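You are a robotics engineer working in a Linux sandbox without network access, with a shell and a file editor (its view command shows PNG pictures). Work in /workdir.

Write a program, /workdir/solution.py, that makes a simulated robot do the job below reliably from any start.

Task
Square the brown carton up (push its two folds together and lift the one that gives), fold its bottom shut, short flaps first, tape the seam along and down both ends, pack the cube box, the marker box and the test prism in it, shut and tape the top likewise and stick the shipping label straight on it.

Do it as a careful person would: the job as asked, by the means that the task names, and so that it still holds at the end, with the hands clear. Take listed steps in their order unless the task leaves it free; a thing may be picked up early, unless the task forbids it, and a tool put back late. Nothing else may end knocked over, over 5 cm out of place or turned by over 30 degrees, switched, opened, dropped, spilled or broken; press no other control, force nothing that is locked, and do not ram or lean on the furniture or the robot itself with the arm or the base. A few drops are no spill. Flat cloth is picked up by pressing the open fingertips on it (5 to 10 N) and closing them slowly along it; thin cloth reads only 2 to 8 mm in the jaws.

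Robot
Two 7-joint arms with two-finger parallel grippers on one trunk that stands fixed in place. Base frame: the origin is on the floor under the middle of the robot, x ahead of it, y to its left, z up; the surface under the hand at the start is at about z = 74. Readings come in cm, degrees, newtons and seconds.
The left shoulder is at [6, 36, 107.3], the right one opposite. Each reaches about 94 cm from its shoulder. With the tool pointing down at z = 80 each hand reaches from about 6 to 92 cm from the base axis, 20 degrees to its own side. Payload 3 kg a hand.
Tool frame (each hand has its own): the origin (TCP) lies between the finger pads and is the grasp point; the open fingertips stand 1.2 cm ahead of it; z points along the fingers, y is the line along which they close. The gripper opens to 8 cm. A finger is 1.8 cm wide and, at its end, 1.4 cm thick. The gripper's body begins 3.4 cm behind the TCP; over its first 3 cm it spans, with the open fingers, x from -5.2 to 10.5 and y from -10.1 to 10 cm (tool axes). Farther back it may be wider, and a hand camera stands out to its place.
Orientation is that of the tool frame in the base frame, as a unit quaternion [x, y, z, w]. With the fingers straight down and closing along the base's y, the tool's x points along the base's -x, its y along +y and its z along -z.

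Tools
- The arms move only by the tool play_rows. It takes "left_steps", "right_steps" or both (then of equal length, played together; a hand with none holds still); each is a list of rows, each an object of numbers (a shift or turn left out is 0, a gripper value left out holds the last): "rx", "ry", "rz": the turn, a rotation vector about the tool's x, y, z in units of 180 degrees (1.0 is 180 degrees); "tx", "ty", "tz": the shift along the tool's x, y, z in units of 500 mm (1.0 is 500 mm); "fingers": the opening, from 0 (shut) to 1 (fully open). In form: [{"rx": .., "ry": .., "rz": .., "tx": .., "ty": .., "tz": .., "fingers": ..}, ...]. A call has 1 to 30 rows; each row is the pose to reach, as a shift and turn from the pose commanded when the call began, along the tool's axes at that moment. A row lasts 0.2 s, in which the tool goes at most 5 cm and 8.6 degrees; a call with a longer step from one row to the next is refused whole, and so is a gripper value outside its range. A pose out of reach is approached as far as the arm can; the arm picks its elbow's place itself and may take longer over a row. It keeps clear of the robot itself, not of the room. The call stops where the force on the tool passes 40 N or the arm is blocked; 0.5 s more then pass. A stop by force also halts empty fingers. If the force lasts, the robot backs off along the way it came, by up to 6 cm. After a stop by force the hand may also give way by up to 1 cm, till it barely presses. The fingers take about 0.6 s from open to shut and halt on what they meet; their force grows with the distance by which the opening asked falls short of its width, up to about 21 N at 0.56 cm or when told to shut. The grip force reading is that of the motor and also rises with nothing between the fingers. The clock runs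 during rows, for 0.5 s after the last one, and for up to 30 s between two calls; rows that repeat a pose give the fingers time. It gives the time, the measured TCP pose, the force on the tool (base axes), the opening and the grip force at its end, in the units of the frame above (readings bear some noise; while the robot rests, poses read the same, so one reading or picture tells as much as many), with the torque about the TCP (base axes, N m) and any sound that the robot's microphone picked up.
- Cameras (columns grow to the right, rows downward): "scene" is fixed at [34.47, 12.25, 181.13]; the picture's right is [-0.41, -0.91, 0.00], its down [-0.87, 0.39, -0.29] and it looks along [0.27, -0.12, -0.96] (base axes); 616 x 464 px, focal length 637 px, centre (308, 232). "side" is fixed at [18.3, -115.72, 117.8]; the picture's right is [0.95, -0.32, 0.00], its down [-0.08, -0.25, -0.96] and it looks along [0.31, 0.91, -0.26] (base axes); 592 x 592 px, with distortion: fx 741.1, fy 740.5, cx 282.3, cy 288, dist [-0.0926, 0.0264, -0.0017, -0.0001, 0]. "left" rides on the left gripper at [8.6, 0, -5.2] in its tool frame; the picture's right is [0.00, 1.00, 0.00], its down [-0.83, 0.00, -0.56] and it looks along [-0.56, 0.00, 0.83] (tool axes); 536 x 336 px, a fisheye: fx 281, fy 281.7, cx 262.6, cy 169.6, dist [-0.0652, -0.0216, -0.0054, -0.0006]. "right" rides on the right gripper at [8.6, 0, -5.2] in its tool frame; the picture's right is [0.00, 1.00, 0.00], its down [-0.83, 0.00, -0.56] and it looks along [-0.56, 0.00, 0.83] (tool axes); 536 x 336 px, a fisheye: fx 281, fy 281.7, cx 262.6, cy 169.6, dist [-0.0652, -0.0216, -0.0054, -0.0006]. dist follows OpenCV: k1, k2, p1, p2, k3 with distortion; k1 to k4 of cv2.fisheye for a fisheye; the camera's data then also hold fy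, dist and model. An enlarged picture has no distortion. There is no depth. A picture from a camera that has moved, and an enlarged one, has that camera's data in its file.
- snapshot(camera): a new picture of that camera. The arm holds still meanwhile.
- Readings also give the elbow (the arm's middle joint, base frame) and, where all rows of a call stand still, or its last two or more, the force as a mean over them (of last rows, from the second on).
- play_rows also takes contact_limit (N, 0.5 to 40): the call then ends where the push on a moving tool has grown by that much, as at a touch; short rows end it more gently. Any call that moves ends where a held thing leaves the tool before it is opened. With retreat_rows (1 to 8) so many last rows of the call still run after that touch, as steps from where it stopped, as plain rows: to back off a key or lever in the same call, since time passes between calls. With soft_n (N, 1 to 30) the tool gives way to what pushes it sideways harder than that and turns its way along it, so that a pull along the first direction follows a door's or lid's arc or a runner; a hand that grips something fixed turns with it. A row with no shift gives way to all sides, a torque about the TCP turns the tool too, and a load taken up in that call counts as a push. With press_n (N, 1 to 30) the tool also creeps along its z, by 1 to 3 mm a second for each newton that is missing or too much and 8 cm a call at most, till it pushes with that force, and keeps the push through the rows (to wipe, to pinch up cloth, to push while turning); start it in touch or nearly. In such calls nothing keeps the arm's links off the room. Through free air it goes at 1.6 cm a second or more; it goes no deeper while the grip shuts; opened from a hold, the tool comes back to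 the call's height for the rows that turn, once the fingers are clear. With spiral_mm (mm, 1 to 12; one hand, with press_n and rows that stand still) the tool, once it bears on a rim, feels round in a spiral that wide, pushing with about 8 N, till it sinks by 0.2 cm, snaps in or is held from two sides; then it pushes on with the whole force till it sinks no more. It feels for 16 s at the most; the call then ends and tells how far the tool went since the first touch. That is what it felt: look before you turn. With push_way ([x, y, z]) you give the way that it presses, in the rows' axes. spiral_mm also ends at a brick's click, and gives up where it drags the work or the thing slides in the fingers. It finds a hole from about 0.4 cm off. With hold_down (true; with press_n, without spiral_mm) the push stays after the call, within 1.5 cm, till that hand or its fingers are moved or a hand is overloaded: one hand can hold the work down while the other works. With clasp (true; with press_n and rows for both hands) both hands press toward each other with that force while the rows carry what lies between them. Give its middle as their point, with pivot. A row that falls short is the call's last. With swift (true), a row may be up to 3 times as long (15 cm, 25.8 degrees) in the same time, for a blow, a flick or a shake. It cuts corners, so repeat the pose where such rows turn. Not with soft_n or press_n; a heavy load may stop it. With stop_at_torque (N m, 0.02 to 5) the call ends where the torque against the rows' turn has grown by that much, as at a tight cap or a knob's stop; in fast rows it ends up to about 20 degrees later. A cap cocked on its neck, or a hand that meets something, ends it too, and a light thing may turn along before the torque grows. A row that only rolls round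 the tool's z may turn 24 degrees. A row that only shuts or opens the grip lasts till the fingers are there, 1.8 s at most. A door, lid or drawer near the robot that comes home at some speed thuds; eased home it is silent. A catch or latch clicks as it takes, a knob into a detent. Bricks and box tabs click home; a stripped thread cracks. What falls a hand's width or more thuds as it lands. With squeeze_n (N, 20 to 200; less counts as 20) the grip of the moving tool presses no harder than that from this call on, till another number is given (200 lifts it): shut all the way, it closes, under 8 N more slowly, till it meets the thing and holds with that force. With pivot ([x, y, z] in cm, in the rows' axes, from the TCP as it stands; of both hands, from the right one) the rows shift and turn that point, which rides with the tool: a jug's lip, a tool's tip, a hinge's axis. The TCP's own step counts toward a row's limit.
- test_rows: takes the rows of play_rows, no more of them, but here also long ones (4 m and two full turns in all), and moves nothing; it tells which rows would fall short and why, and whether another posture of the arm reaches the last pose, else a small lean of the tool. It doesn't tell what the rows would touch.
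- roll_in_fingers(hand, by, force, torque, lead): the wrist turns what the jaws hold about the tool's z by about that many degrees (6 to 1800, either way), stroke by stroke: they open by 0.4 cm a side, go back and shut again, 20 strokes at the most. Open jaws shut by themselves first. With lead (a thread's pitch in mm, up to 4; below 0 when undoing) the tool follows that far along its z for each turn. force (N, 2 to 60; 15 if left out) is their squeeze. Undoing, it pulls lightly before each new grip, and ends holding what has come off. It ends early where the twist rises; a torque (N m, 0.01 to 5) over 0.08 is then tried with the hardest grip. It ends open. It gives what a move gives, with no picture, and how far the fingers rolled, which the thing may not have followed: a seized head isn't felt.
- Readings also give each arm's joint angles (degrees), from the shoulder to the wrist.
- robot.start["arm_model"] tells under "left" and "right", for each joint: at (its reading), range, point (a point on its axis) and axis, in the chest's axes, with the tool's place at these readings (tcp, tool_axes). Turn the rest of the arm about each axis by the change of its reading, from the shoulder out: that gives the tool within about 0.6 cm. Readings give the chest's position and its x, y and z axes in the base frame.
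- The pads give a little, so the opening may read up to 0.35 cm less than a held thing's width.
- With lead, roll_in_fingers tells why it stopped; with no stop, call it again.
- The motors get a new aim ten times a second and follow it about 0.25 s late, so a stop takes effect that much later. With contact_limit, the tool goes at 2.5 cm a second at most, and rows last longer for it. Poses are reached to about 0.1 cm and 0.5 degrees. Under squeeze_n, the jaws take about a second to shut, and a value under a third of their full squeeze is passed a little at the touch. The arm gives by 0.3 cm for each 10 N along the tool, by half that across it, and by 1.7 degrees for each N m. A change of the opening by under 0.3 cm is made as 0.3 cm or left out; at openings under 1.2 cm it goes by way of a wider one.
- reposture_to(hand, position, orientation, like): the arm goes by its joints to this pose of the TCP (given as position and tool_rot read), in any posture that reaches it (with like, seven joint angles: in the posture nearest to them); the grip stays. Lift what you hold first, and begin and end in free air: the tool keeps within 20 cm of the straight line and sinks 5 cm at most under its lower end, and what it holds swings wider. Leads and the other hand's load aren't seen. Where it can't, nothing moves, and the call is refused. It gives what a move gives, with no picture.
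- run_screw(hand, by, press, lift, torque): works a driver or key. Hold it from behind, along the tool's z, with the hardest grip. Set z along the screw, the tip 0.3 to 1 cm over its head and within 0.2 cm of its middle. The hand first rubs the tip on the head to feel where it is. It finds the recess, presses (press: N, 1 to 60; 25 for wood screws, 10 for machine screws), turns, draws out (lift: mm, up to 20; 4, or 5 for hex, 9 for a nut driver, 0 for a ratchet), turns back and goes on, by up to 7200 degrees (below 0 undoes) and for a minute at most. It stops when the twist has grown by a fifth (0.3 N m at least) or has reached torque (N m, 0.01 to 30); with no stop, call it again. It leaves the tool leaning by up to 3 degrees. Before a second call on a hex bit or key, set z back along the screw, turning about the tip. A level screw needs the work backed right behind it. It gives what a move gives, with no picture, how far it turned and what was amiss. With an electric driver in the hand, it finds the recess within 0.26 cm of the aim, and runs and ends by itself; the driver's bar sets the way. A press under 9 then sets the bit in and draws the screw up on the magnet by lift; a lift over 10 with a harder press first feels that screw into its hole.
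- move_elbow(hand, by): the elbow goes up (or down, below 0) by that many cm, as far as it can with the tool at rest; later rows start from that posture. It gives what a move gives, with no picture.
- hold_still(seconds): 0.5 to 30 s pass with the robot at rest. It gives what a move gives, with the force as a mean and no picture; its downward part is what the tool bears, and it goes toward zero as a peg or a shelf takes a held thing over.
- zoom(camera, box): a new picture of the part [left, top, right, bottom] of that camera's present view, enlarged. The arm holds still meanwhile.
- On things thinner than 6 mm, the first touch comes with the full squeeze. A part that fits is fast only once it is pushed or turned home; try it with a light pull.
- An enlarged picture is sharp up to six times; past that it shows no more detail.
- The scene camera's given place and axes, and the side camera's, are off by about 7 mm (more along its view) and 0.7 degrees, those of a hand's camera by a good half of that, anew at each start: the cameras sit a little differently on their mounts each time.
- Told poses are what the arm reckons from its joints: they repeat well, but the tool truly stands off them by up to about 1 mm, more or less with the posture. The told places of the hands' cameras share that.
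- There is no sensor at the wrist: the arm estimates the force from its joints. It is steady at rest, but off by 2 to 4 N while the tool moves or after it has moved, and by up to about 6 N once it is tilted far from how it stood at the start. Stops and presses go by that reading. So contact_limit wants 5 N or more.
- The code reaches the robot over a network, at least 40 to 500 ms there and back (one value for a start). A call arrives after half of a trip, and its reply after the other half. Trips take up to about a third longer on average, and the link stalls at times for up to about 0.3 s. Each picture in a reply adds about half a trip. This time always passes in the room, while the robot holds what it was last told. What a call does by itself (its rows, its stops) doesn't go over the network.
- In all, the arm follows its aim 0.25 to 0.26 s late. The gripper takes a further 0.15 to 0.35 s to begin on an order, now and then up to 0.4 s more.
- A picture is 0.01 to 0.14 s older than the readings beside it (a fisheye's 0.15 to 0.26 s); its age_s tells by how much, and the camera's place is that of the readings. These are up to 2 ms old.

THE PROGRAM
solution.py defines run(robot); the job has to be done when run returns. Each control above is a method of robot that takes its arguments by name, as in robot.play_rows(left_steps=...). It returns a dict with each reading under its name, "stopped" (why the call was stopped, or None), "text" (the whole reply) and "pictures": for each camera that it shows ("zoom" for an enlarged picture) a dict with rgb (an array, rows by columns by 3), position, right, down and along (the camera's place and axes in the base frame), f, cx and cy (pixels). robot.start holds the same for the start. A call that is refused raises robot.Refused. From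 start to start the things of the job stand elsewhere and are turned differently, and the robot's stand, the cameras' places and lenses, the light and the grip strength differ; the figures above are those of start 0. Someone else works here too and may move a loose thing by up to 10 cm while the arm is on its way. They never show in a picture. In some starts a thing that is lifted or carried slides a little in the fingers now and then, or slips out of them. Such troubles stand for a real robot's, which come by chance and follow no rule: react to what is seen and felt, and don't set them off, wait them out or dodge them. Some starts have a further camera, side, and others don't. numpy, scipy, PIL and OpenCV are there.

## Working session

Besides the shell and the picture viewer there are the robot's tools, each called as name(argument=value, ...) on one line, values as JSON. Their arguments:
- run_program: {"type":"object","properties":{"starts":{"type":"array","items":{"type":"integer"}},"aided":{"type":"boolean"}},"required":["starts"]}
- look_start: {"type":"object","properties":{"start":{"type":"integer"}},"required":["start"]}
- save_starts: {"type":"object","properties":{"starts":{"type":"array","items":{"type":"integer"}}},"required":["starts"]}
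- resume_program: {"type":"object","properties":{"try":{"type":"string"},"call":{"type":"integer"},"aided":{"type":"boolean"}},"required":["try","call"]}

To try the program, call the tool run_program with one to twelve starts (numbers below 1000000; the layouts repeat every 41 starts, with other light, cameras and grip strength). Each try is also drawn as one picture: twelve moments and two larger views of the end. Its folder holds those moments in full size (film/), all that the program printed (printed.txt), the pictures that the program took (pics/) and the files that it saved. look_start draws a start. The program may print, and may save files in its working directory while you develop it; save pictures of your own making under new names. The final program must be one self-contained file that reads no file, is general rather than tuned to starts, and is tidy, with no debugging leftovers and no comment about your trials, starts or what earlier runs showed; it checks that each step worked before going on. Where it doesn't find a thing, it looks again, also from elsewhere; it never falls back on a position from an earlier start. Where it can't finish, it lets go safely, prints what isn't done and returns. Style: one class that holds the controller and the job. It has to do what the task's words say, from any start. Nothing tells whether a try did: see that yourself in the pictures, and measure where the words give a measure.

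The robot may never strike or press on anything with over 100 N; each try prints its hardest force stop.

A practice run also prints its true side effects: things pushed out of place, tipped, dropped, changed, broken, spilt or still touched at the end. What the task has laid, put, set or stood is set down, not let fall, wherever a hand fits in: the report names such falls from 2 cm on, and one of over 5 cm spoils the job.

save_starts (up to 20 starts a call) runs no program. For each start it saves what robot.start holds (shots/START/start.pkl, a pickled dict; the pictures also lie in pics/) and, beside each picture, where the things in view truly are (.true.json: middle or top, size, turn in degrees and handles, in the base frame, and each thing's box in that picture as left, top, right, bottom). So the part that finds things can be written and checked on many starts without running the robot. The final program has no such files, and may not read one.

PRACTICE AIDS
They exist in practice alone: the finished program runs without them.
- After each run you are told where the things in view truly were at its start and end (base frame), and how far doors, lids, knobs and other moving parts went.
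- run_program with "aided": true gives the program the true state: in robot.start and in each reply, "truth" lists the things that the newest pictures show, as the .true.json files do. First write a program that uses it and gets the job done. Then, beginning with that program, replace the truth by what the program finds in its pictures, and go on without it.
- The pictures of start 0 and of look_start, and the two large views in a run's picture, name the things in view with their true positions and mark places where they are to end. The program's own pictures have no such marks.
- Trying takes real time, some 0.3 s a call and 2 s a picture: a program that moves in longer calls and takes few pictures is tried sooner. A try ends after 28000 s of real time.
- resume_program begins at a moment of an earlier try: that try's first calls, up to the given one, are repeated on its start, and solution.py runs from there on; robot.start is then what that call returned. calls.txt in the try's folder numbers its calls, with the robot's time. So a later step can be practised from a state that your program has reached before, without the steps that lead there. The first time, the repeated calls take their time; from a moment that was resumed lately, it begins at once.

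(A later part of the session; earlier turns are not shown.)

```bash
cd /workdir && ls && wc -l src/*.py && cat src/c_robot.py
```

```text
__pycache__
aid.py
dev.py
dry.py
ed.py
ex0.py
ex1.py
ex2.py
ex3.py
fl.py
gn.py
kp.py
ks.py
lay.py
lib.py
lint.py
mk
mont.py
old
ortho.py
pics
plan.py
runs
shots
slow.py
solution.py
sq.py
src
st.py
start0
su.py
sv.py
sw.py
t1.py
t2.py
tab.json
v
vt.py
wrap.py
x1.py
x2.py
x3.py
x4.py
x5.py
x6.py
x7.py
x8.py
   256 src/a_head.py
   248 src/b_vision.py
   341 src/c_robot.py
   397 src/d_look.py
   265 src/e_square.py
   153 src/f_fold.py
   326 src/g_tape.py
   161 src/h_pack.py
   111 src/i_label.py
    57 src/y_run.py
  2315 total

def other(hand):
    return HANDS[hand == "left"]


class CartonJob:
    """The controller of both arms, and the job."""

    def __init__(self, robot):
        self.robot, self.now = robot, robot.start
        origin, axes = np.array(self.now["chest position"]), np.array(self.now["chest axes"])
        self.arm = {hand: arm_model(self.now["arm_model"][hand], origin, axes) for hand in HANDS}
        self.aim = {hand: self.pose(hand) for hand in HANDS}
        self.camera = {hand: self.camera_of(hand, self.now["pictures"][hand]) for hand in HANDS}
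        self.columns = [block(arm.point[0] - 15 * Z, np.eye(3), (16, 16, 44)) for arm in self.arm.values()]
        self.columns.append(block(origin - 20 * X, np.eye(3), (12, 12, 200)))
        self.things = {}
        self.near_edge, self.right_end, self.left_end = 20.0, -90.0, 70.0
        self.gun = self.gun_home = self.carton = self.label = self.leaflet = self.station = None
        self.items, self.sounds, self.barred = {}, [], []
        self.held, self.taken_at = dict.fromkeys(HANDS), {}
        self.lower, self.label_side = OPEN, 1

    # ------------------------------------------------------------ readings and plain moves

    def call(self, control, **arguments):
        reply = getattr(self.robot, control)(**arguments)
        if "left_position" in reply:
            self.now = reply
        self.sounds += re.findall(r"\w+", " ".join(re.findall(r"heard: (.*)", reply["text"])))
        for hand in HANDS:
            emptied = self.held[hand] != "label" and self.opening(hand) < 1
            told = "the held thing left" in reply["text"] and f"({other(hand)} hand)" not in reply["text"]
            if self.held[hand] and (emptied or told):
                name = self.held[hand]
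                self.carry(hand)
                self.aim = {each: self.pose(each) for each in HANDS}
                raise Stopped(f"the {name} slipped out of the hand")
        return reply

    def pose(self, hand):
        return vec(*self.now[hand + "_position"]), Rotation.from_quat(self.now[hand + "_tool_rot"]).as_matrix()

    def joints(self, hand):
        return vec(*self.now[hand + "_joint angles"])

    def force(self, hand):
        return vec(*self.now.get(hand + "_mean force", self.now[hand + "_force"]))

    def opening(self, hand):
        return self.now[hand + "_grip_width"]

    def wait(self, seconds):
        self.call("hold_still", seconds=seconds)

    def try_move(self, step=3.5, swing=7.5, rest=2, options=None, **paths):
        """Take the hands through poses, each with an opening or not; gives the reason if they stopped."""
        count = max(len(path) for path in paths.values())
        paths = {hand: [self.aim[hand], *path] + [path[-1]] * (count - len(path)) for hand, path in paths.items()}
        rows = {hand: path[1:] + path[-1:] * rest for hand, path in in_steps(paths, step, swing).items()}
        while any(rows.values()):
            size = min(next((i for i, row in enumerate(path[:30]) if angle_between(self.aim[hand][1], row[1]) > 160),
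                            min(len(path), 30)) for hand, path in rows.items())
            steps = {hand + "_steps": [self.row(hand, *row) for row in path[:size]] for hand, path in rows.items()}
            try:
                reply = self.call("play_rows", **steps, **(options or {}))
            except self.robot.Refused as refusal:
                return str(refusal)
            stopped, short = reply["stopped"], "out of reach" in reply["text"]
            self.aim.update({hand: self.pose(hand) if stopped or short else rows[hand][size - 1][:2]
                             for hand in (HANDS if stopped else rows)})
            if stopped:
                brushed = re.search(r"row (\d+) \(\w+ hand\): the held thing left", stopped)
                if not brushed:
                    return stopped
                size = int(brushed[1])
            misses = re.findall(r"short by ([\d.]+) cm and ([\d.]+) degrees", reply["text"])
            if short and max((float(cm) + float(degrees) / 4 for cm, degrees in misses), default=1) >= 1:
                return "a pose is out of reach"
            rows = {hand: path[size:] for hand, path in rows.items()}
        return None

    def move(self, **arguments):
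        trouble = self.try_move(**arguments)
        if trouble:
            raise Stopped(f"a move was stopped ({trouble})")

    def attempt(self, action, *arguments, **named):
        """Do an action; if it is stopped, take the hands clear. Tells whether it ran to its end."""
        try:
            action(*arguments, **named)
        except Stopped:
            self.back_off()
            return False
        return True

    def back_off(self):
        """Draw the hands back along their fingers, and up."""
        for hand in HANDS[::-1]:
            position, axes = self.aim[hand]
            if self.held[hand] is None and self.now[hand + "_gripper_force"] > 5:
                self.try_move(**{hand: [(position, axes, min(self.opening(hand) + 2.5, 8))]})
            back, clear = position - 3 * axes[:, 2], TABLE + (38 if self.held[hand] == "tape gun" else 27)
            if position[2] < clear:
                self.try_move(step=1.5, **{hand: [(back, axes), (back + Z * max(clear - back[2], 0), axes)]})

    def row(self, hand, position, axes, opening=None):
        start, start_axes = self.aim[hand]
        shift = start_axes.T @ (position - start) / 50
        twist = Rotation.from_matrix(start_axes.T @ axes).as_rotvec() / np.pi
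        row = dict(zip(("tx", "ty", "tz", "rx", "ry", "rz"), map(float, (*shift, *twist))))
        return row if opening is None else {**row, "fingers": float(opening) / 8}

    def grip(self, **openings):
        self.move(**{hand: [(*self.aim[hand], opening)] for hand, opening in openings.items()})

    def withdraw(self, step=2.5, **shifts):
        self.move(step=step, rest=0, **{hand: [shifted(self.aim[hand], by)] for hand, by in shifts.items()})

    # ------------------------------------------------------------ choosing postures and getting there

    def boxes(self, *without):
        return [box for name, boxes in self.things.items() if name not in without for box in boxes]

    def room_gap(self, hand, q, count=None, past_other=False):
        """Least gap to the room of the first `count` spheres of the arm, for each posture."""
        arm = self.arm[hand]
        balls, radius = arm_balls(arm, q)[..., :count, :], arm.radius[:count]
        gap = np.minimum(self.left_end + WALL_GAP - balls[..., 1], balls[..., 2] - TABLE)
        for box in self.boxes():
            gap = np.minimum(gap, distance_to(balls, box))
        for i, column in enumerate(self.columns):
            first = 7 if i == HANDS.index(hand) else 0
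            gap[..., first:] = np.minimum(gap[..., first:], distance_to(balls[..., first:, :], column))
        gap = np.minimum((gap - radius).min(-1), (arm.limits[3, 1] - 8 - q[..., 3]) / 2)
        if count is None:
            own = ball_gap(balls[..., LINK_BALLS + 2:, :], radius[LINK_BALLS + 2:], balls[..., :8, :], radius[:8])
            gap = np.minimum(gap, 2 + own.min((-1, -2)))
        if past_other:
            second = self.arm[other(hand)]
            fixed = arm_balls(second, self.joints(other(hand)))
            gap = np.minimum(gap, ball_gap(balls, radius, fixed, second.radius).min((-1, -2)) - 1.5)
        return gap

    def rate(self, hand, poses, q):
        """The joint traces along the poses from the postures q, and what each costs in room, joint range and speed."""
        arm = self.arm[hand]
        trace, short = follow(arm, q, poses)
        margin = np.minimum(trace - arm.limits[:, 0], arm.limits[:, 1] - trace).min((0, 2))
        speed = np.abs(np.diff(trace, axis=0, prepend=trace[:1])).max((0, 2))
        gap = self.room_gap(hand, trace, LINK_BALLS).min(0)
        strain = np.maximum([4 - gap, 4 - margin / 5, speed / 5 - 3], 0) ** 2
        stiffness = 0.06 / (agility(arm, trace).min(0) ** 2 + 0.002)
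        detour = np.abs(q - self.joints(hand)) @ (1, 1, 1, 0.5, 0.6, 0.5, 0.3) / 150 + 25 * self.is_barred(hand, q)
        return trace, strain.sum(0) + stiffness + 100 * np.maximum(short - 0.3, 0) + detour

    def is_barred(self, hand, q):
        """For each posture, whether it is like one to which the arm has just found no way."""
        return sum(np.abs(q - goal).max(1) < 30 for each, goal in self.barred if each == hand) > 0

    def ways(self, hand, poses, scatter=None):
        """The best joint traces along the poses and their costs; `scatter` keeps them near the present posture."""
        arm, now, random = self.arm[hand], self.joints(hand), np.random.default_rng(0)

        def round_about(q, degrees):
            return solve(arm, q + random.normal(0, degrees, q.shape), poses[0], 10)[0]

        if scatter is not None:
            q = np.vstack([now, round_about(np.tile(now, (40, 1)), scatter)]) if scatter else now[None]
            trace, cost = self.rate(hand, poses, q[np.abs(q - now).max(1) <= 2 * scatter])
            best = np.argsort(cost)[:24]
            return trace[:, best], cost[best]
        q = postures(arm, poses[0], now)
        if not len(q):
            return np.tile(now, (len(poses), 1, 1)), vec(1e4)
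        trace, cost = self.rate(hand, poses, q)
        if 7 < cost.min() < 500:
            more = self.rate(hand, poses, round_about(np.repeat(q[np.argsort(cost)[:5]], 12, 0), 7))
            trace, cost = np.hstack([trace, more[0]]), np.hstack([cost, more[1]])
        order = np.argsort(cost)
        best = order[np.sort(np.unique(np.round(trace[0, order] / 24), axis=0, return_index=True)[1])][:24]
        return trace[:, best], cost[best]

    def plan(self, keep=None, **paths):
        """The cost of the best postures from which the hands can follow the paths, and the traces of those postures.

        `keep` tells for a hand within how many degrees of its present posture it has to begin.
        """
        count = max(len(path) for path in paths.values())
        poses = in_steps({hand: list(path) + [path[-1]] * (count - len(path)) for hand, path in paths.items()}, 4.5, 9)
        found = {hand: self.ways(hand, path, (keep or {}).get(hand)) for hand, path in poses.items()}
        if len(found) == 1:
            (hand, (trace, cost)), = found.items()
            return cost[0], {hand: trace[:, 0]}
        (left, left_cost), (right, right_cost) = found["left"], found["right"]
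        some = np.linspace(0, len(left) - 1, min(len(left), 40)).astype(int)
        gap = ball_gap(arm_balls(self.arm["left"], left[some])[:, :, None], self.arm["left"].radius,
                       arm_balls(self.arm["right"], right[some])[:, None], self.arm["right"].radius)
        gap[..., LINK_BALLS:, LINK_BALLS:] = gap[..., LINK_BALLS - 3:, -8:] = gap[..., -8:, LINK_BALLS - 3:] = 99
        cost = left_cost[:, None] + right_cost + np.maximum(5 - gap.min((0, 3, 4)), 0) ** 2
        i, j = np.unravel_index(cost.argmin(), cost.shape)
        return cost[i, j], {"left": left[:, i], "right": right[:, j]}

    def prepare(self, *choices):
        """Bring the hands to the start of the best of these sets of paths; gives its number."""
        for _ in range(4):
            plans = [self.plan(**paths) for paths in choices]
            best = int(np.argmin([cost for cost, _ in plans]))
            cost, traces = plans[best]
            if cost > 60:
                raise RuntimeError("the arms have no posture for the next move")
            if len(traces) == 1:
                (hand, trace), = traces.items()
                if self.room_gap(hand, trace, past_other=True).min() < min(3, self.room_gap(hand, trace).min()):
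                    self.retire(other(hand))
            if self.travel({hand: trace[0] for hand, trace in traces.items()}):
                self.aim.update({hand: self.pose(hand) for hand in traces})
                return best
        raise RuntimeError("an arm finds no clear way")

    def first_in_reach(self, choices):
        """The first of these sets of paths that the arms follow with ease, or else the best."""
        costs = []
        for paths in choices:
            costs.append(self.plan(**paths)[0])
            if costs[-1] < 20:
                break
        return choices[int(np.argmin(costs))]

    def swing_elbow(self, hand, *moves):
        """With the tool at rest, raise or lower the elbow to where the arm makes the coming moves best."""
        arm = self.arm[hand]
        paths = joined({each: [self.aim[each]] for each in HANDS}, *moves)
        best = self.plan({hand: 15, other(hand): 0}, **paths)[1][hand][0]
        axes, shift = chain(arm, np.array([self.joints(hand), best]))
        rise = np.diff((axes[:, 3] @ arm.point[3] + shift[:, 3])[:, 2])[0]
        if abs(rise) > 1:
            self.call("move_elbow", hand=hand, by=float(rise))

    def route(self, hand, goal, seed=0):
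        """Postures by way of which the arm gets to the goal clear of everything, or None."""
        arm, start, random = self.arm[hand], self.joints(hand), np.random.default_rng(seed)
        ends = self.room_gap(hand, np.array([start, goal]), past_other=True)
        if ends[1] < min(0.5, self.room_gap(hand, goal[None])[0]):
            return None
        knots = np.linspace(start, goal, 4)[None]
        for scatter in (0, 25, 15, 40, 15, 8)[seed > 0:]:
            knots = np.repeat(knots, 100 if scatter else 1, 0)
            own, shared = (random.normal(size=(len(knots) - 1, count, 7)) for count in (2, 1))
            knots[1:, 1:3] += scatter * (0.6 * own + 0.8 * shared) * vec(1, 0.7, 1, 0.7, 1, 1, 1)
            knots[:, 1:3] = np.clip(knots[:, 1:3], arm.limits[:, 0] + 5, arm.limits[:, 1] - 5)
            q = np.concatenate([np.linspace(knots[:, i], knots[:, i + 1], 9, axis=1) for i in range(3)], 1)
            way = np.cumsum(np.abs(np.diff(q, axis=1, prepend=q[:, :1])).max(2), 1)
            wanted = np.minimum(3.5, np.minimum(ends[0] + way / 20, ends[1] + (way[:, -1:] - way) / 20))
            lack = np.maximum(wanted - self.room_gap(hand, q, past_other=True), 0).max(1)
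            lack[0] += seed > 0 and scatter == 25
            best = np.argmin(lack * 100 + way[:, -1])
            knots = knots[best:best + 1]
            if lack[best] < 0.5:
                return knots[0] if scatter else knots[0, ::3]
        return knots[0] if lack[best] < 2 else None

    def travel(self, goals):
        """Bring the arms into these postures in turn, making room if need be; tells whether they got there."""
        orders = dict.fromkeys((tuple(goals), tuple(goals)[::-1]))
        for make_room in (False, True):
            for order in orders:
                if make_room:
                    self.retire(other(order[0]))
                failed = next((hand for hand in order if not self.go_round(hand, goals[hand])), None)
                if not failed:
                    self.barred.clear()
                    return True
        self.barred.append((failed, goals[failed]))
        return False

    def go_round(self, hand, goal):
        """Take the arm to the posture by a clear route, if it has one that the robot accepts."""
        for seed in range(5):
            knots = self.route(hand, goal, seed)
            if knots is None:
                return False
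            try:
                for a, b in zip(knots, knots[1:]):
                    self.swing(hand, a, b)
            except self.robot.Refused:
                continue
            except Stopped:
                self.barred.append((hand, goal))
                raise
            return True
        return False

    def swing(self, hand, a, b):
        """Go by the joints from posture a to b, in legs that keep near a straight line."""
        arm = self.arm[hand]
        points = [tool_pose(arm, q)[0] for q in (a, (a + b) / 2, b)]
        bow = np.linalg.norm(points[1] - (points[0] + points[2]) / 2)
        if bow > 6 or points[1][2] < min(points[0][2], points[2][2]) - 2 or np.abs(b - a)[:6].max() > 80:
            self.swing(hand, a, (a + b) / 2)
            self.swing(hand, (a + b) / 2, b)
        elif np.abs(b - self.joints(hand)).max() > 0.7:
            position, axes = tool_pose(arm, b)
            reply = self.call("reposture_to", hand=hand, position=position.tolist(), like=b.tolist(),
                              orientation=Rotation.from_matrix(axes).as_quat().tolist())
            self.aim[hand] = self.pose(hand)
            if reply["stopped"]:
                raise Stopped(f"an arm was stopped on its way ({reply['stopped']})")

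    def lookout(self, hand, target):
        """A pose, out of the other hand's way, whose camera looks at the target."""
        side = unit(vec(-16, 26 if hand == "left" else -26, 0))
        return vec(*target[:2], TABLE + 41) + side * 27, frame(leaning(side, 8), x=side)

    def lookout_posture(self, hand, target):
        arm = self.arm[hand]
        q = postures(arm, self.lookout(hand, target), arm.zero)
        cost = np.abs(q - arm.zero) @ (1, 1, 1, 0.5, 1, 0.5, 0.3) + 20 * np.maximum(4 - self.room_gap(hand, q), 0) ** 2
        return q[np.argmin(cost + 300 * self.is_barred(hand, q))]

    def go_to_lookouts(self):
        for _ in range(4):
            try:
                if self.travel({hand: self.lookout_posture(hand, self.station.at) for hand in HANDS}):
                    return
            except Stopped:
                self.back_off()
        raise RuntimeError("an arm finds no clear way")

    def retire(self, hand):
        """Take the arm out to its own side, if it finds a way."""
        self.go_round(hand, self.lookout_posture(hand, vec(58, 5 if hand == "left" else -25, 0)))

    def carry(self, hand, name=None, balls=()):
        """Note what the hand holds, with spheres (place in the tool frame, radius) that cover it."""
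        arm = self.arm[hand]
        self.held[hand], self.taken_at[hand] = name, self.aim[hand]
        for i, (at, radius) in enumerate((list(balls) + HAND_BALLS[-8:])[:8]):
            arm.ball[i - 8], arm.radius[i - 8] = arm.tcp + arm.tool @ at, radius
        self.things.pop(name, None)
```

```bash
cd /workdir && cat src/g_tape.py
```

```text
    # ------------------------------------------------------------ the tape gun

    @staticmethod
    def at_gun(gun):
        """The tool's pose when it holds the gun that lies at that place."""
        return gun.at + GUN_LEVEL * Z + gun.axes @ GUN_GRIP[0], gun.axes @ GUN_GRIP[1]

    def over_gun(self, gun):
        return shifted(self.at_gun(gun), 9 * Z)

    def look_at_gun(self):
        """The gun's place, if it lies right side up near where it was."""
        above = self.at_gun(self.gun)
        self.prepare({"right": [shifted(above, 22 * Z), shifted(above, 10 * Z), above]})
        self.wait(0.5)
        gun = self.find_gun([self.picture("right")])
        if gun and gun.score > 0.7 and np.linalg.norm(gun.at - self.gun.at) < 14:
            self.note_gun(gun)
            return gun
        return None

    def grasp_gun(self, then):
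        """Take the lying gun by its handle; gives the list of moves that suits best, of those from then(gun)."""
        grasp, choices = self.at_gun(self.gun), then(self.gun)
        down = [(*shifted(grasp, 12 * Z), 5.5), (*grasp, 5.5)]
        self.carry("right", None, gun_balls(GUN_GRIP))
        try:
            best = self.prepare(*(joined({"right": down}, *moves) for moves in choices))
        finally:
            self.carry("right")
        self.move(step=2, right=down)
        self.grip(right=0)
        if abs(self.opening("right") - 2.15) > 0.4:
            raise Stopped("the tape gun is not in the hand")
        return choices[best]

    def release_gun(self, gun):
        self.carry("right")
        self.grip(right=5.5)
        self.note_gun(gun)
        self.try_move(step=2.5, rest=0, right=[shifted(self.aim["right"], 9 * Z)])

    def gun_place(self):
        """Where the gun waits: at the table's right end, nose toward the robot, so that it only has to be tipped up."""
        return place(min(self.near_edge + 26, 75), max(self.right_end + 15, -58), -165)

    def slide_gun(self, goal):
        """Slide the gun to the goal; it is turned, about its roll, at the end of its way that is farther right."""
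        def then(gun):
            ends = [each.at + each.axes @ GUN_BALANCE for each in (gun, goal)]
            pivot, least = min(ends, key=lambda end: end[1]), wrap(goal.yaw - gun.yaw)
            turns = [gun.yaw + np.linspace(0, by, 13) for by in (least, least - 360 * np.sign(least)) if abs(by) < 270]
            ways = [[place(*(pivot - turn(Z, yaw) @ GUN_BALANCE)[:2], yaw) for yaw in yaws] + [goal] for yaws in turns]
            return [[{"right": [self.at_gun(spot) for spot in way]}, {"right": [self.over_gun(goal)]}] for way in ways]

        slide, _ = self.grasp_gun(then)
        self.move(step=2, swing=5, **slide)
        self.release_gun(goal)

    def search_gun(self):
        """Look all over the table for the gun; gives the middle of its handle, the way to its nose, and the views."""
        x = self.near_edge + 12
        views = self.lookout_views()
        for hand, y in (("right", -55), ("right", -35), ("left", 20), ("right", -10)):
            views += self.views_from_above(hand, [vec(x, y, TABLE + 40)])
            found = self.find_handle(views)
            if found:
                break
        else:
            raise RuntimeError("the tape gun is not to be seen on the table")
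        above = vec(*found[0][:2], max(found[0][2] + 24, TABLE + 32))
        close = self.views_from_above("right", [above + by for by in ((-6, -13, 0), (-22, 0, 0), (-6, 13, 0))])
        return (*(self.find_handle(views + close) or found), close)

    def lay_down_hanging_gun(self, left, on_edge):
        """Lay the gun, which hangs by its butt, on free table, with the tool's y to its left (1) or right (-1).

        A gun that was taken on its edge comes down on its roll, and is then rolled over to the right.
        """
        middle, start = vec(min(self.near_edge + 19, 66), self.right_end + 21, TABLE), self.aim["right"]

        def path(yaw, length=28.0):
            way, side = turn(Z, yaw)[:, 0], turn(Z, yaw)[:, 1]
            axes = frame(leaning(-way, 0 if on_edge else 25), y=left * side)
            nose = middle + 14 * way + 6 * on_edge * side
            line = np.linspace(start[0] * (1, 1, 0) + TABLE * Z, nose, 12)
            clear = next((h for h in (3, 10, 23)
                          if min(distance_to(line + Z * (h + 6), box).min() for box in self.boxes()) > 6), 31)
            top, end = Z * max(TABLE + 29 + clear, start[0][2]), 8.1 if on_edge else GUN_LEVEL
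            arc = [(nose - way * length * cos(a) + Z * (end + (length - end) * sin(a)), axes)
                   for a in range(90, -1, -6)]
            rim = nose - way * length - 2.7 * side
            arc += [(rim + turn(way, a) @ (arc[-1][0] - rim), turn(way, a) @ axes) for a in (14, 28, 42)] * on_edge
            return [start, (start[0] * (1, 1, 0) + top, start[1]), (nose * (1, 1, 0) + top, axes),
                    (nose + 32 * Z, axes), *arc]

        def lying(yaw):
            return place(*(middle - turn(Z, yaw) @ GUN_BALANCE)[:2], yaw)

        yaw = min(range(0, 360, 45), key=lambda yaw: self.plan({"right": 0}, right=path(yaw))[0]
                  + self.plan(right=[self.at_gun(lying(yaw))])[0]
                  + min(hand_gap(path(yaw), self.boxes()) - 2, 0) ** 2 * 10)
        self.move(step=2.5, right=path(yaw)[1:4])
        self.try_move(step=0.3, rest=0, options={"contact_limit": 7}, right=path(yaw, 22)[4:5])
        self.move(step=1.5, swing=5, right=path(yaw, self.pose("right")[0][2] - TABLE)[5:])
        self.carry("right")
        self.grip(right=7)
        self.withdraw(step=1, right=-6 * self.aim["right"][1][:, 2])
        self.release_gun(lying(yaw))

    def fetch_gun(self):
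        """Lift the fallen gun by its butt, and lay it right side up on the right of the table."""
        self.things.pop("tape gun", None)
        middle, along, views = self.search_gun()
        way, butt, lying = unit(along * (1, 1, 0)), middle - 4 * along, self.find_gun(views)
        butt[2] = max(butt[2], TABLE + 2)
        self.things["tape gun"] = [block(middle + 16 * along, frame(along, x=Z), (10, 16, 19))]
        ways = [[(butt - 10 * axes[:, 2] + 8 * Z, axes, 7.5), (butt - 5 * axes[:, 2], axes, 7.5), (butt, axes, 7.5),
                 (butt + 5 * way + 29 * Z, frame(leaning(-way, lean / 2), x=axes[:, 0]))]
                for lean in (20, 0, -20) for axes in (frame(leaning(-way, lean), x=camera * way) for camera in (1, -1))]
        room = [min(hand_gap(poses[:3], self.boxes()), 1) for poses in ways]
        ways = [poses for poses, gap in zip(ways, room) if gap > max(room) - 1]
        poses = ways[self.prepare(*({"right": poses} for poses in ways))]
        self.move(step=2, right=poses[:2])
        self.try_move(step=0.5, options={"contact_limit": 10}, right=poses[2:3])
        self.grip(right=0)
        if not 1.7 < self.opening("right") < 4:
            raise Stopped("the tape gun is not in the hand")
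        on_edge = self.opening("right") > 2.7
        left = np.sign(poses[2][1][:, 1] @ np.cross(Z, way)) * (1 if on_edge or lying and lying.score > 0.7 else -1)
        self.carry("right", "tape gun", [((0, 0, z), 5) for z in (10, 17, 24)])
        self.move(step=1.5, right=poses[3:])
        self.lay_down_hanging_gun(left, on_edge)

    def bring_gun_to(self, goal):
        for _ in range(8):
            gun = self.look_at_gun()
            if gun is None:
                self.attempt(self.fetch_gun)
            elif np.linalg.norm(gun.at - goal.at) > 2.5 or abs(wrap(gun.yaw - goal.yaw)) > 12:
                self.attempt(self.slide_gun, goal)
            else:
                return
            if self.held["right"]:
                self.attempt(self.lay_down_hanging_gun, 1, False)
        raise RuntimeError("the tape gun could not be moved")

    def raising(self, gun):
        """The tool's poses that stand the lying gun on its nose, which slides on the table toward the carton."""
        nose = vec(ROLLER[0] + 1.1, ROLLER[1], -GUN_LEVEL)
        start, poses = gun.at + gun.axes @ (*nose[:2], 0), []
        spot = self.carton.at + 22 * self.carton.u + GUN_LEVEL * self.carton.v
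        for share in np.linspace(0, 1, 17):
            pitch = share ** 2
            axes = turn(Z, gun.yaw + wrap(self.carton.yaw - 90 - gun.yaw) * share) @ turn(Y, 90 * pitch)
            at = start + (spot - start) * share + Z * (0.1 * (share > 0) + 3 * max(0, pitch - 0.6))
            poses.append((at + axes @ (GUN_GRIP[0] - nose), axes @ GUN_GRIP[1]))
        return poses

    def take_gun(self):
        """Hold the long flaps shut with the left hand, and tip the gun up with the right."""
        parts = self.taping_parts()
        self.grasp_gun(lambda gun: [[parts["close"], {"right": self.raising(gun)}, *list(parts.values())[1:]]])
        self.move(step=0.8, **parts["close"])
        self.move(step=0.4, **parts["hold"])
        if self.force("left")[2] > 21:
            raise Stopped("the long flaps do not close")
        self.carry("right", "tape gun", gun_balls(GUN_GRIP))
        self.move(step=2, swing=5, rest=0, right=self.raising(self.gun))

    def lay_gun_down(self):
        goal = self.gun_place()
        way = self.raising(goal)[::-1]
        way.insert(0, shifted(way[0], Z * (hinge_height(self.lower) + 3)))
        self.swing_elbow("right", {"right": way})
        if self.plan({"right": 0}, right=[self.aim["right"], *way])[0] > 60:
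            self.prepare({"right": way})
        self.move(step=3, rest=0, right=way[:2])
        self.move(step=2, swing=5, right=way[2:])
        self.release_gun(goal)

    def roller_at(self, along, height, tilt):
        """The tool's pose with the roller that far along the seam and over the top; tilt leans the handle forward."""
        way = -self.carton.u
        x, y = -Z * cos(tilt) - way * sin(tilt), Z * sin(tilt) - way * cos(tilt)
        axes = np.column_stack([x, y, np.cross(x, y)])
        roller = self.hinge() + way * along + Z * (CARD + height)
        return roller + axes @ (GUN_GRIP[0] - ROLLER), axes @ GUN_GRIP[1]

    def straddle(self, along, height, opening):
        """The left fingertips over both long flaps, that far along the seam."""
        way = -self.carton.u
        return self.hinge() + way * along + Z * (CARD + height + TIP), frame(leaning(way, 5), x=way), opening

    def taping_parts(self, sink=0.0, firm=0.0):
        """The moves of a pass of tape, by name.

        `sink` is how much lower than reckoned the roller meets the top, `firm` how much deeper it aims into the card.
        """
        r, edge = ROLLER_RADIUS, LENGTH / 2 + CARD
        wall, top, first, second = edge + r, r - 0.4 - firm / 3, -edge - r + 0.9 + firm, edge + r - 1.15 - firm

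        def gun(*points):
            return {"right": [self.roller_at(along, height - sink, tilt) for along, height, tilt in points]}

        def hold(*points):
            return {"left": [self.straddle(*point) for point in points]}

        def aside(height, out):
            u, v = self.carton.u, self.carton.v
            axes = turn(v, -45) @ frame(leaning(v, 36), x=v)
            corner = axes @ (0.9, 1.4 * np.sign(-axes[2, 1]), TIP)
            return self.hinge() - 8 * u + v * (7 + out) + Z * (CARD + height) - corner, axes, 0

        return {
            "close": hold((9.3, 10, 8), (9.3, 5, 8), (9.3, 2, 7.5), (9.3, 0.3, 5)),
            "hold": hold((9.3, -0.8, 5)),
            "come": gun((-wall - 3, -5.8, -30), (-wall - 1.2, -5.8, -47)),
            "first end": gun((first, -5.8, -47), (first, -0.5, -47), (-wall + 0.7, r + 0.6, -47)),
            "over": gun((-wall + 1, r + 0.7, -3), (-10.4, r + 0.7, -3)),
            "touch": gun((-10.4, r - 1.2, -3)),
            "set in": gun((-10.4, top, -3), (-7.5, top, -3)),
            "first half": gun((-7.5, top, -3), (0.5, top, -3)),
            "change": {"left": [self.straddle(10.5, 3, 5), shifted(self.straddle(15, 5, 0), 10 * self.carton.v),
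                                aside(4, 4), aside(1, 0)]},
            "steady": {"left": [aside(-1.05, 0)]},
            "second half": gun((0.5, top, -3), (10, top, -3)),
            "round": gun((11, r - 0.3, 3),
                         *((edge + (r - 0.5) * sin(a), (r - 0.5) * cos(a), a * 76 / 90) for a in (30, 60, 90))),
            "second end": gun((second, -0.5, 76), (second, -5.3, 76)),
            "cut": gun((wall - 0.6, -5, 60), (wall - 0.6, -4.5, 42), (wall - 0.3, -4.5, 34)),
            "leave": gun((wall + 3, -4, 34), (wall + 6, 5, 20)),
            "let go": {"left": [aside(4, 3), aside(12, 6)]},
            "back": gun((0, 5, 0), (-22, 5, 0)),
        }

    def roll_on(self, name, sink, back):
        """Lay a stretch of tape; unless the tape is heard to run, go back by those moves and press harder."""
        for firm in (0, 0.5, 1):
            self.sounds.clear()
            self.move(step=0.55, swing=4, **self.taping_parts(sink, firm)[name])
            if "rip" in self.sounds:
                return
            self.move(step=1, swing=4,
                      right=[self.roller_at(along, height - sink, tilt) for along, height, tilt in back])
        raise Stopped(f"the tape does not take on the {name}")

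    def lay_tape(self):
        """One pass: up the first end, along the seam and down the other end, where the tape is cut."""
        parts, wall, clear = self.taping_parts(), LENGTH / 2 + CARD + ROLLER_RADIUS + 1, ROLLER_RADIUS + 0.5
        moves = list(parts.values())

        def play(*moves):
            for name, step in moves:
                self.move(step=step, swing=4, **parts[name])

        def press_lacking():
            return np.clip((8.5 - self.force("right")[2] + weight) * GIVE, -0.15, 0.3)

        self.swing_elbow("right", *moves[2:5])
        play(("come", 2))
        self.roll_on("first end", 0, [(-wall, clear, -47), (-wall, -5.8, -47)])
        play(("over", 0.6))
        self.swing_elbow("right", *moves[5:])
        weight = self.force("right")[2]
        self.try_move(step=0.12, rest=0, options={"contact_limit": 7}, **parts["touch"])
        sink = self.roller_at(-10.4, ROLLER_RADIUS - 0.2, -3)[0][2] - self.pose("right")[0][2]
        parts = self.taping_parts(sink)
        play(("hold", 0.4), ("set in", 0.55))
        sink += press_lacking()
        self.roll_on("first half", sink, [(0.5, clear, -3), (-7.5, clear, -3)])
        sink += press_lacking()
        parts = self.taping_parts(sink)
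        play(("change", 2), ("steady", 0.4))
        self.roll_on("second half", sink, [(10, clear, -3), (0.5, clear, -3)])
        play(("round", 0.6))
        self.roll_on("second end", sink, [(wall, -5.3, 76), (wall, 0, 76)])
        play(("cut", 0.5), ("leave", 1.5), ("let go", 3), ("back", 3))

    def turn_seam_to(self, yaw):
        for _ in range(3):
            if abs(yaw - self.carton.yaw) < 4:
                return
            self.attempt(self.swivel, yaw)
            self.look_at_upright(self.lower, self.carton.flaps)

    def face_gun_arm(self):
        """Turn the seam across the right arm's reach, which is the only way that the arm can follow it."""
        self.turn_seam_to(heading(self.carton.at - self.arm["right"].point[1]) - 96)

    def bare_stretches(self):
        """How many spots along the seam and down its ends look like the bare card beside them."""
        carton, top, bare = self.carton, self.hinge() + CARD * Z, 0
        for hand, end in zip(HANDS, (-1, 1)):
            out = end * carton.u
            self.prepare(*({hand: [(top + 13 * side + 17 * Z, frame(leaning(side, 5), x=side))]}
                           for side in (turn(Z, by) @ out for by in (0, -15, 15))))
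            self.grip(**{hand: 8})
            view = self.picture(hand)
            spots = [top + out * along for along in np.arange(0, 10.5, 2)]
            spots += [top + out * (LENGTH / 2 + CARD) - Z * down for down in (1.3, 3.3)]
            pixels = project(view, np.array([[spot + carton.v * v for v in (-0.8, 0, 0.8, -6, -5, 5, 6)]
                                             for spot in spots]))
            red, blue, light = (np.median(tone[:, 3:], axis=1) - np.median(tone[:, :3], axis=1)
                                for tone in (sample(tone, pixels) for tone in view.tones))
            bare += np.sum(np.hypot(red - blue, light) < 0.08)
        return bare

    def tape(self):
        """Tape the seam and look the tape over; a pass that leaves a gap is followed by another."""
        for _ in range(5):
            self.face_gun_arm()
            if min(self.carton.flaps[::2]) < 36:
                self.turn_seam_to(STATION_YAW)
                self.fold_long_flaps()
                self.face_gun_arm()
            self.bring_gun_to(self.gun_place())
            laid = self.attempt(self.take_gun) and self.attempt(self.lay_tape)
            if not (self.held["right"] and self.attempt(self.lay_gun_down)):
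                if self.held["right"]:
                    self.attempt(self.lay_gun_down)
                self.bring_gun_to(self.gun_place())
            if min(self.look_at_upright(self.lower, SHUT, FOLDED).flaps[::2]) > 80 and self.bare_stretches() <= laid:
                return
        raise RuntimeError("the tape does not cover the seam and its ends")
```

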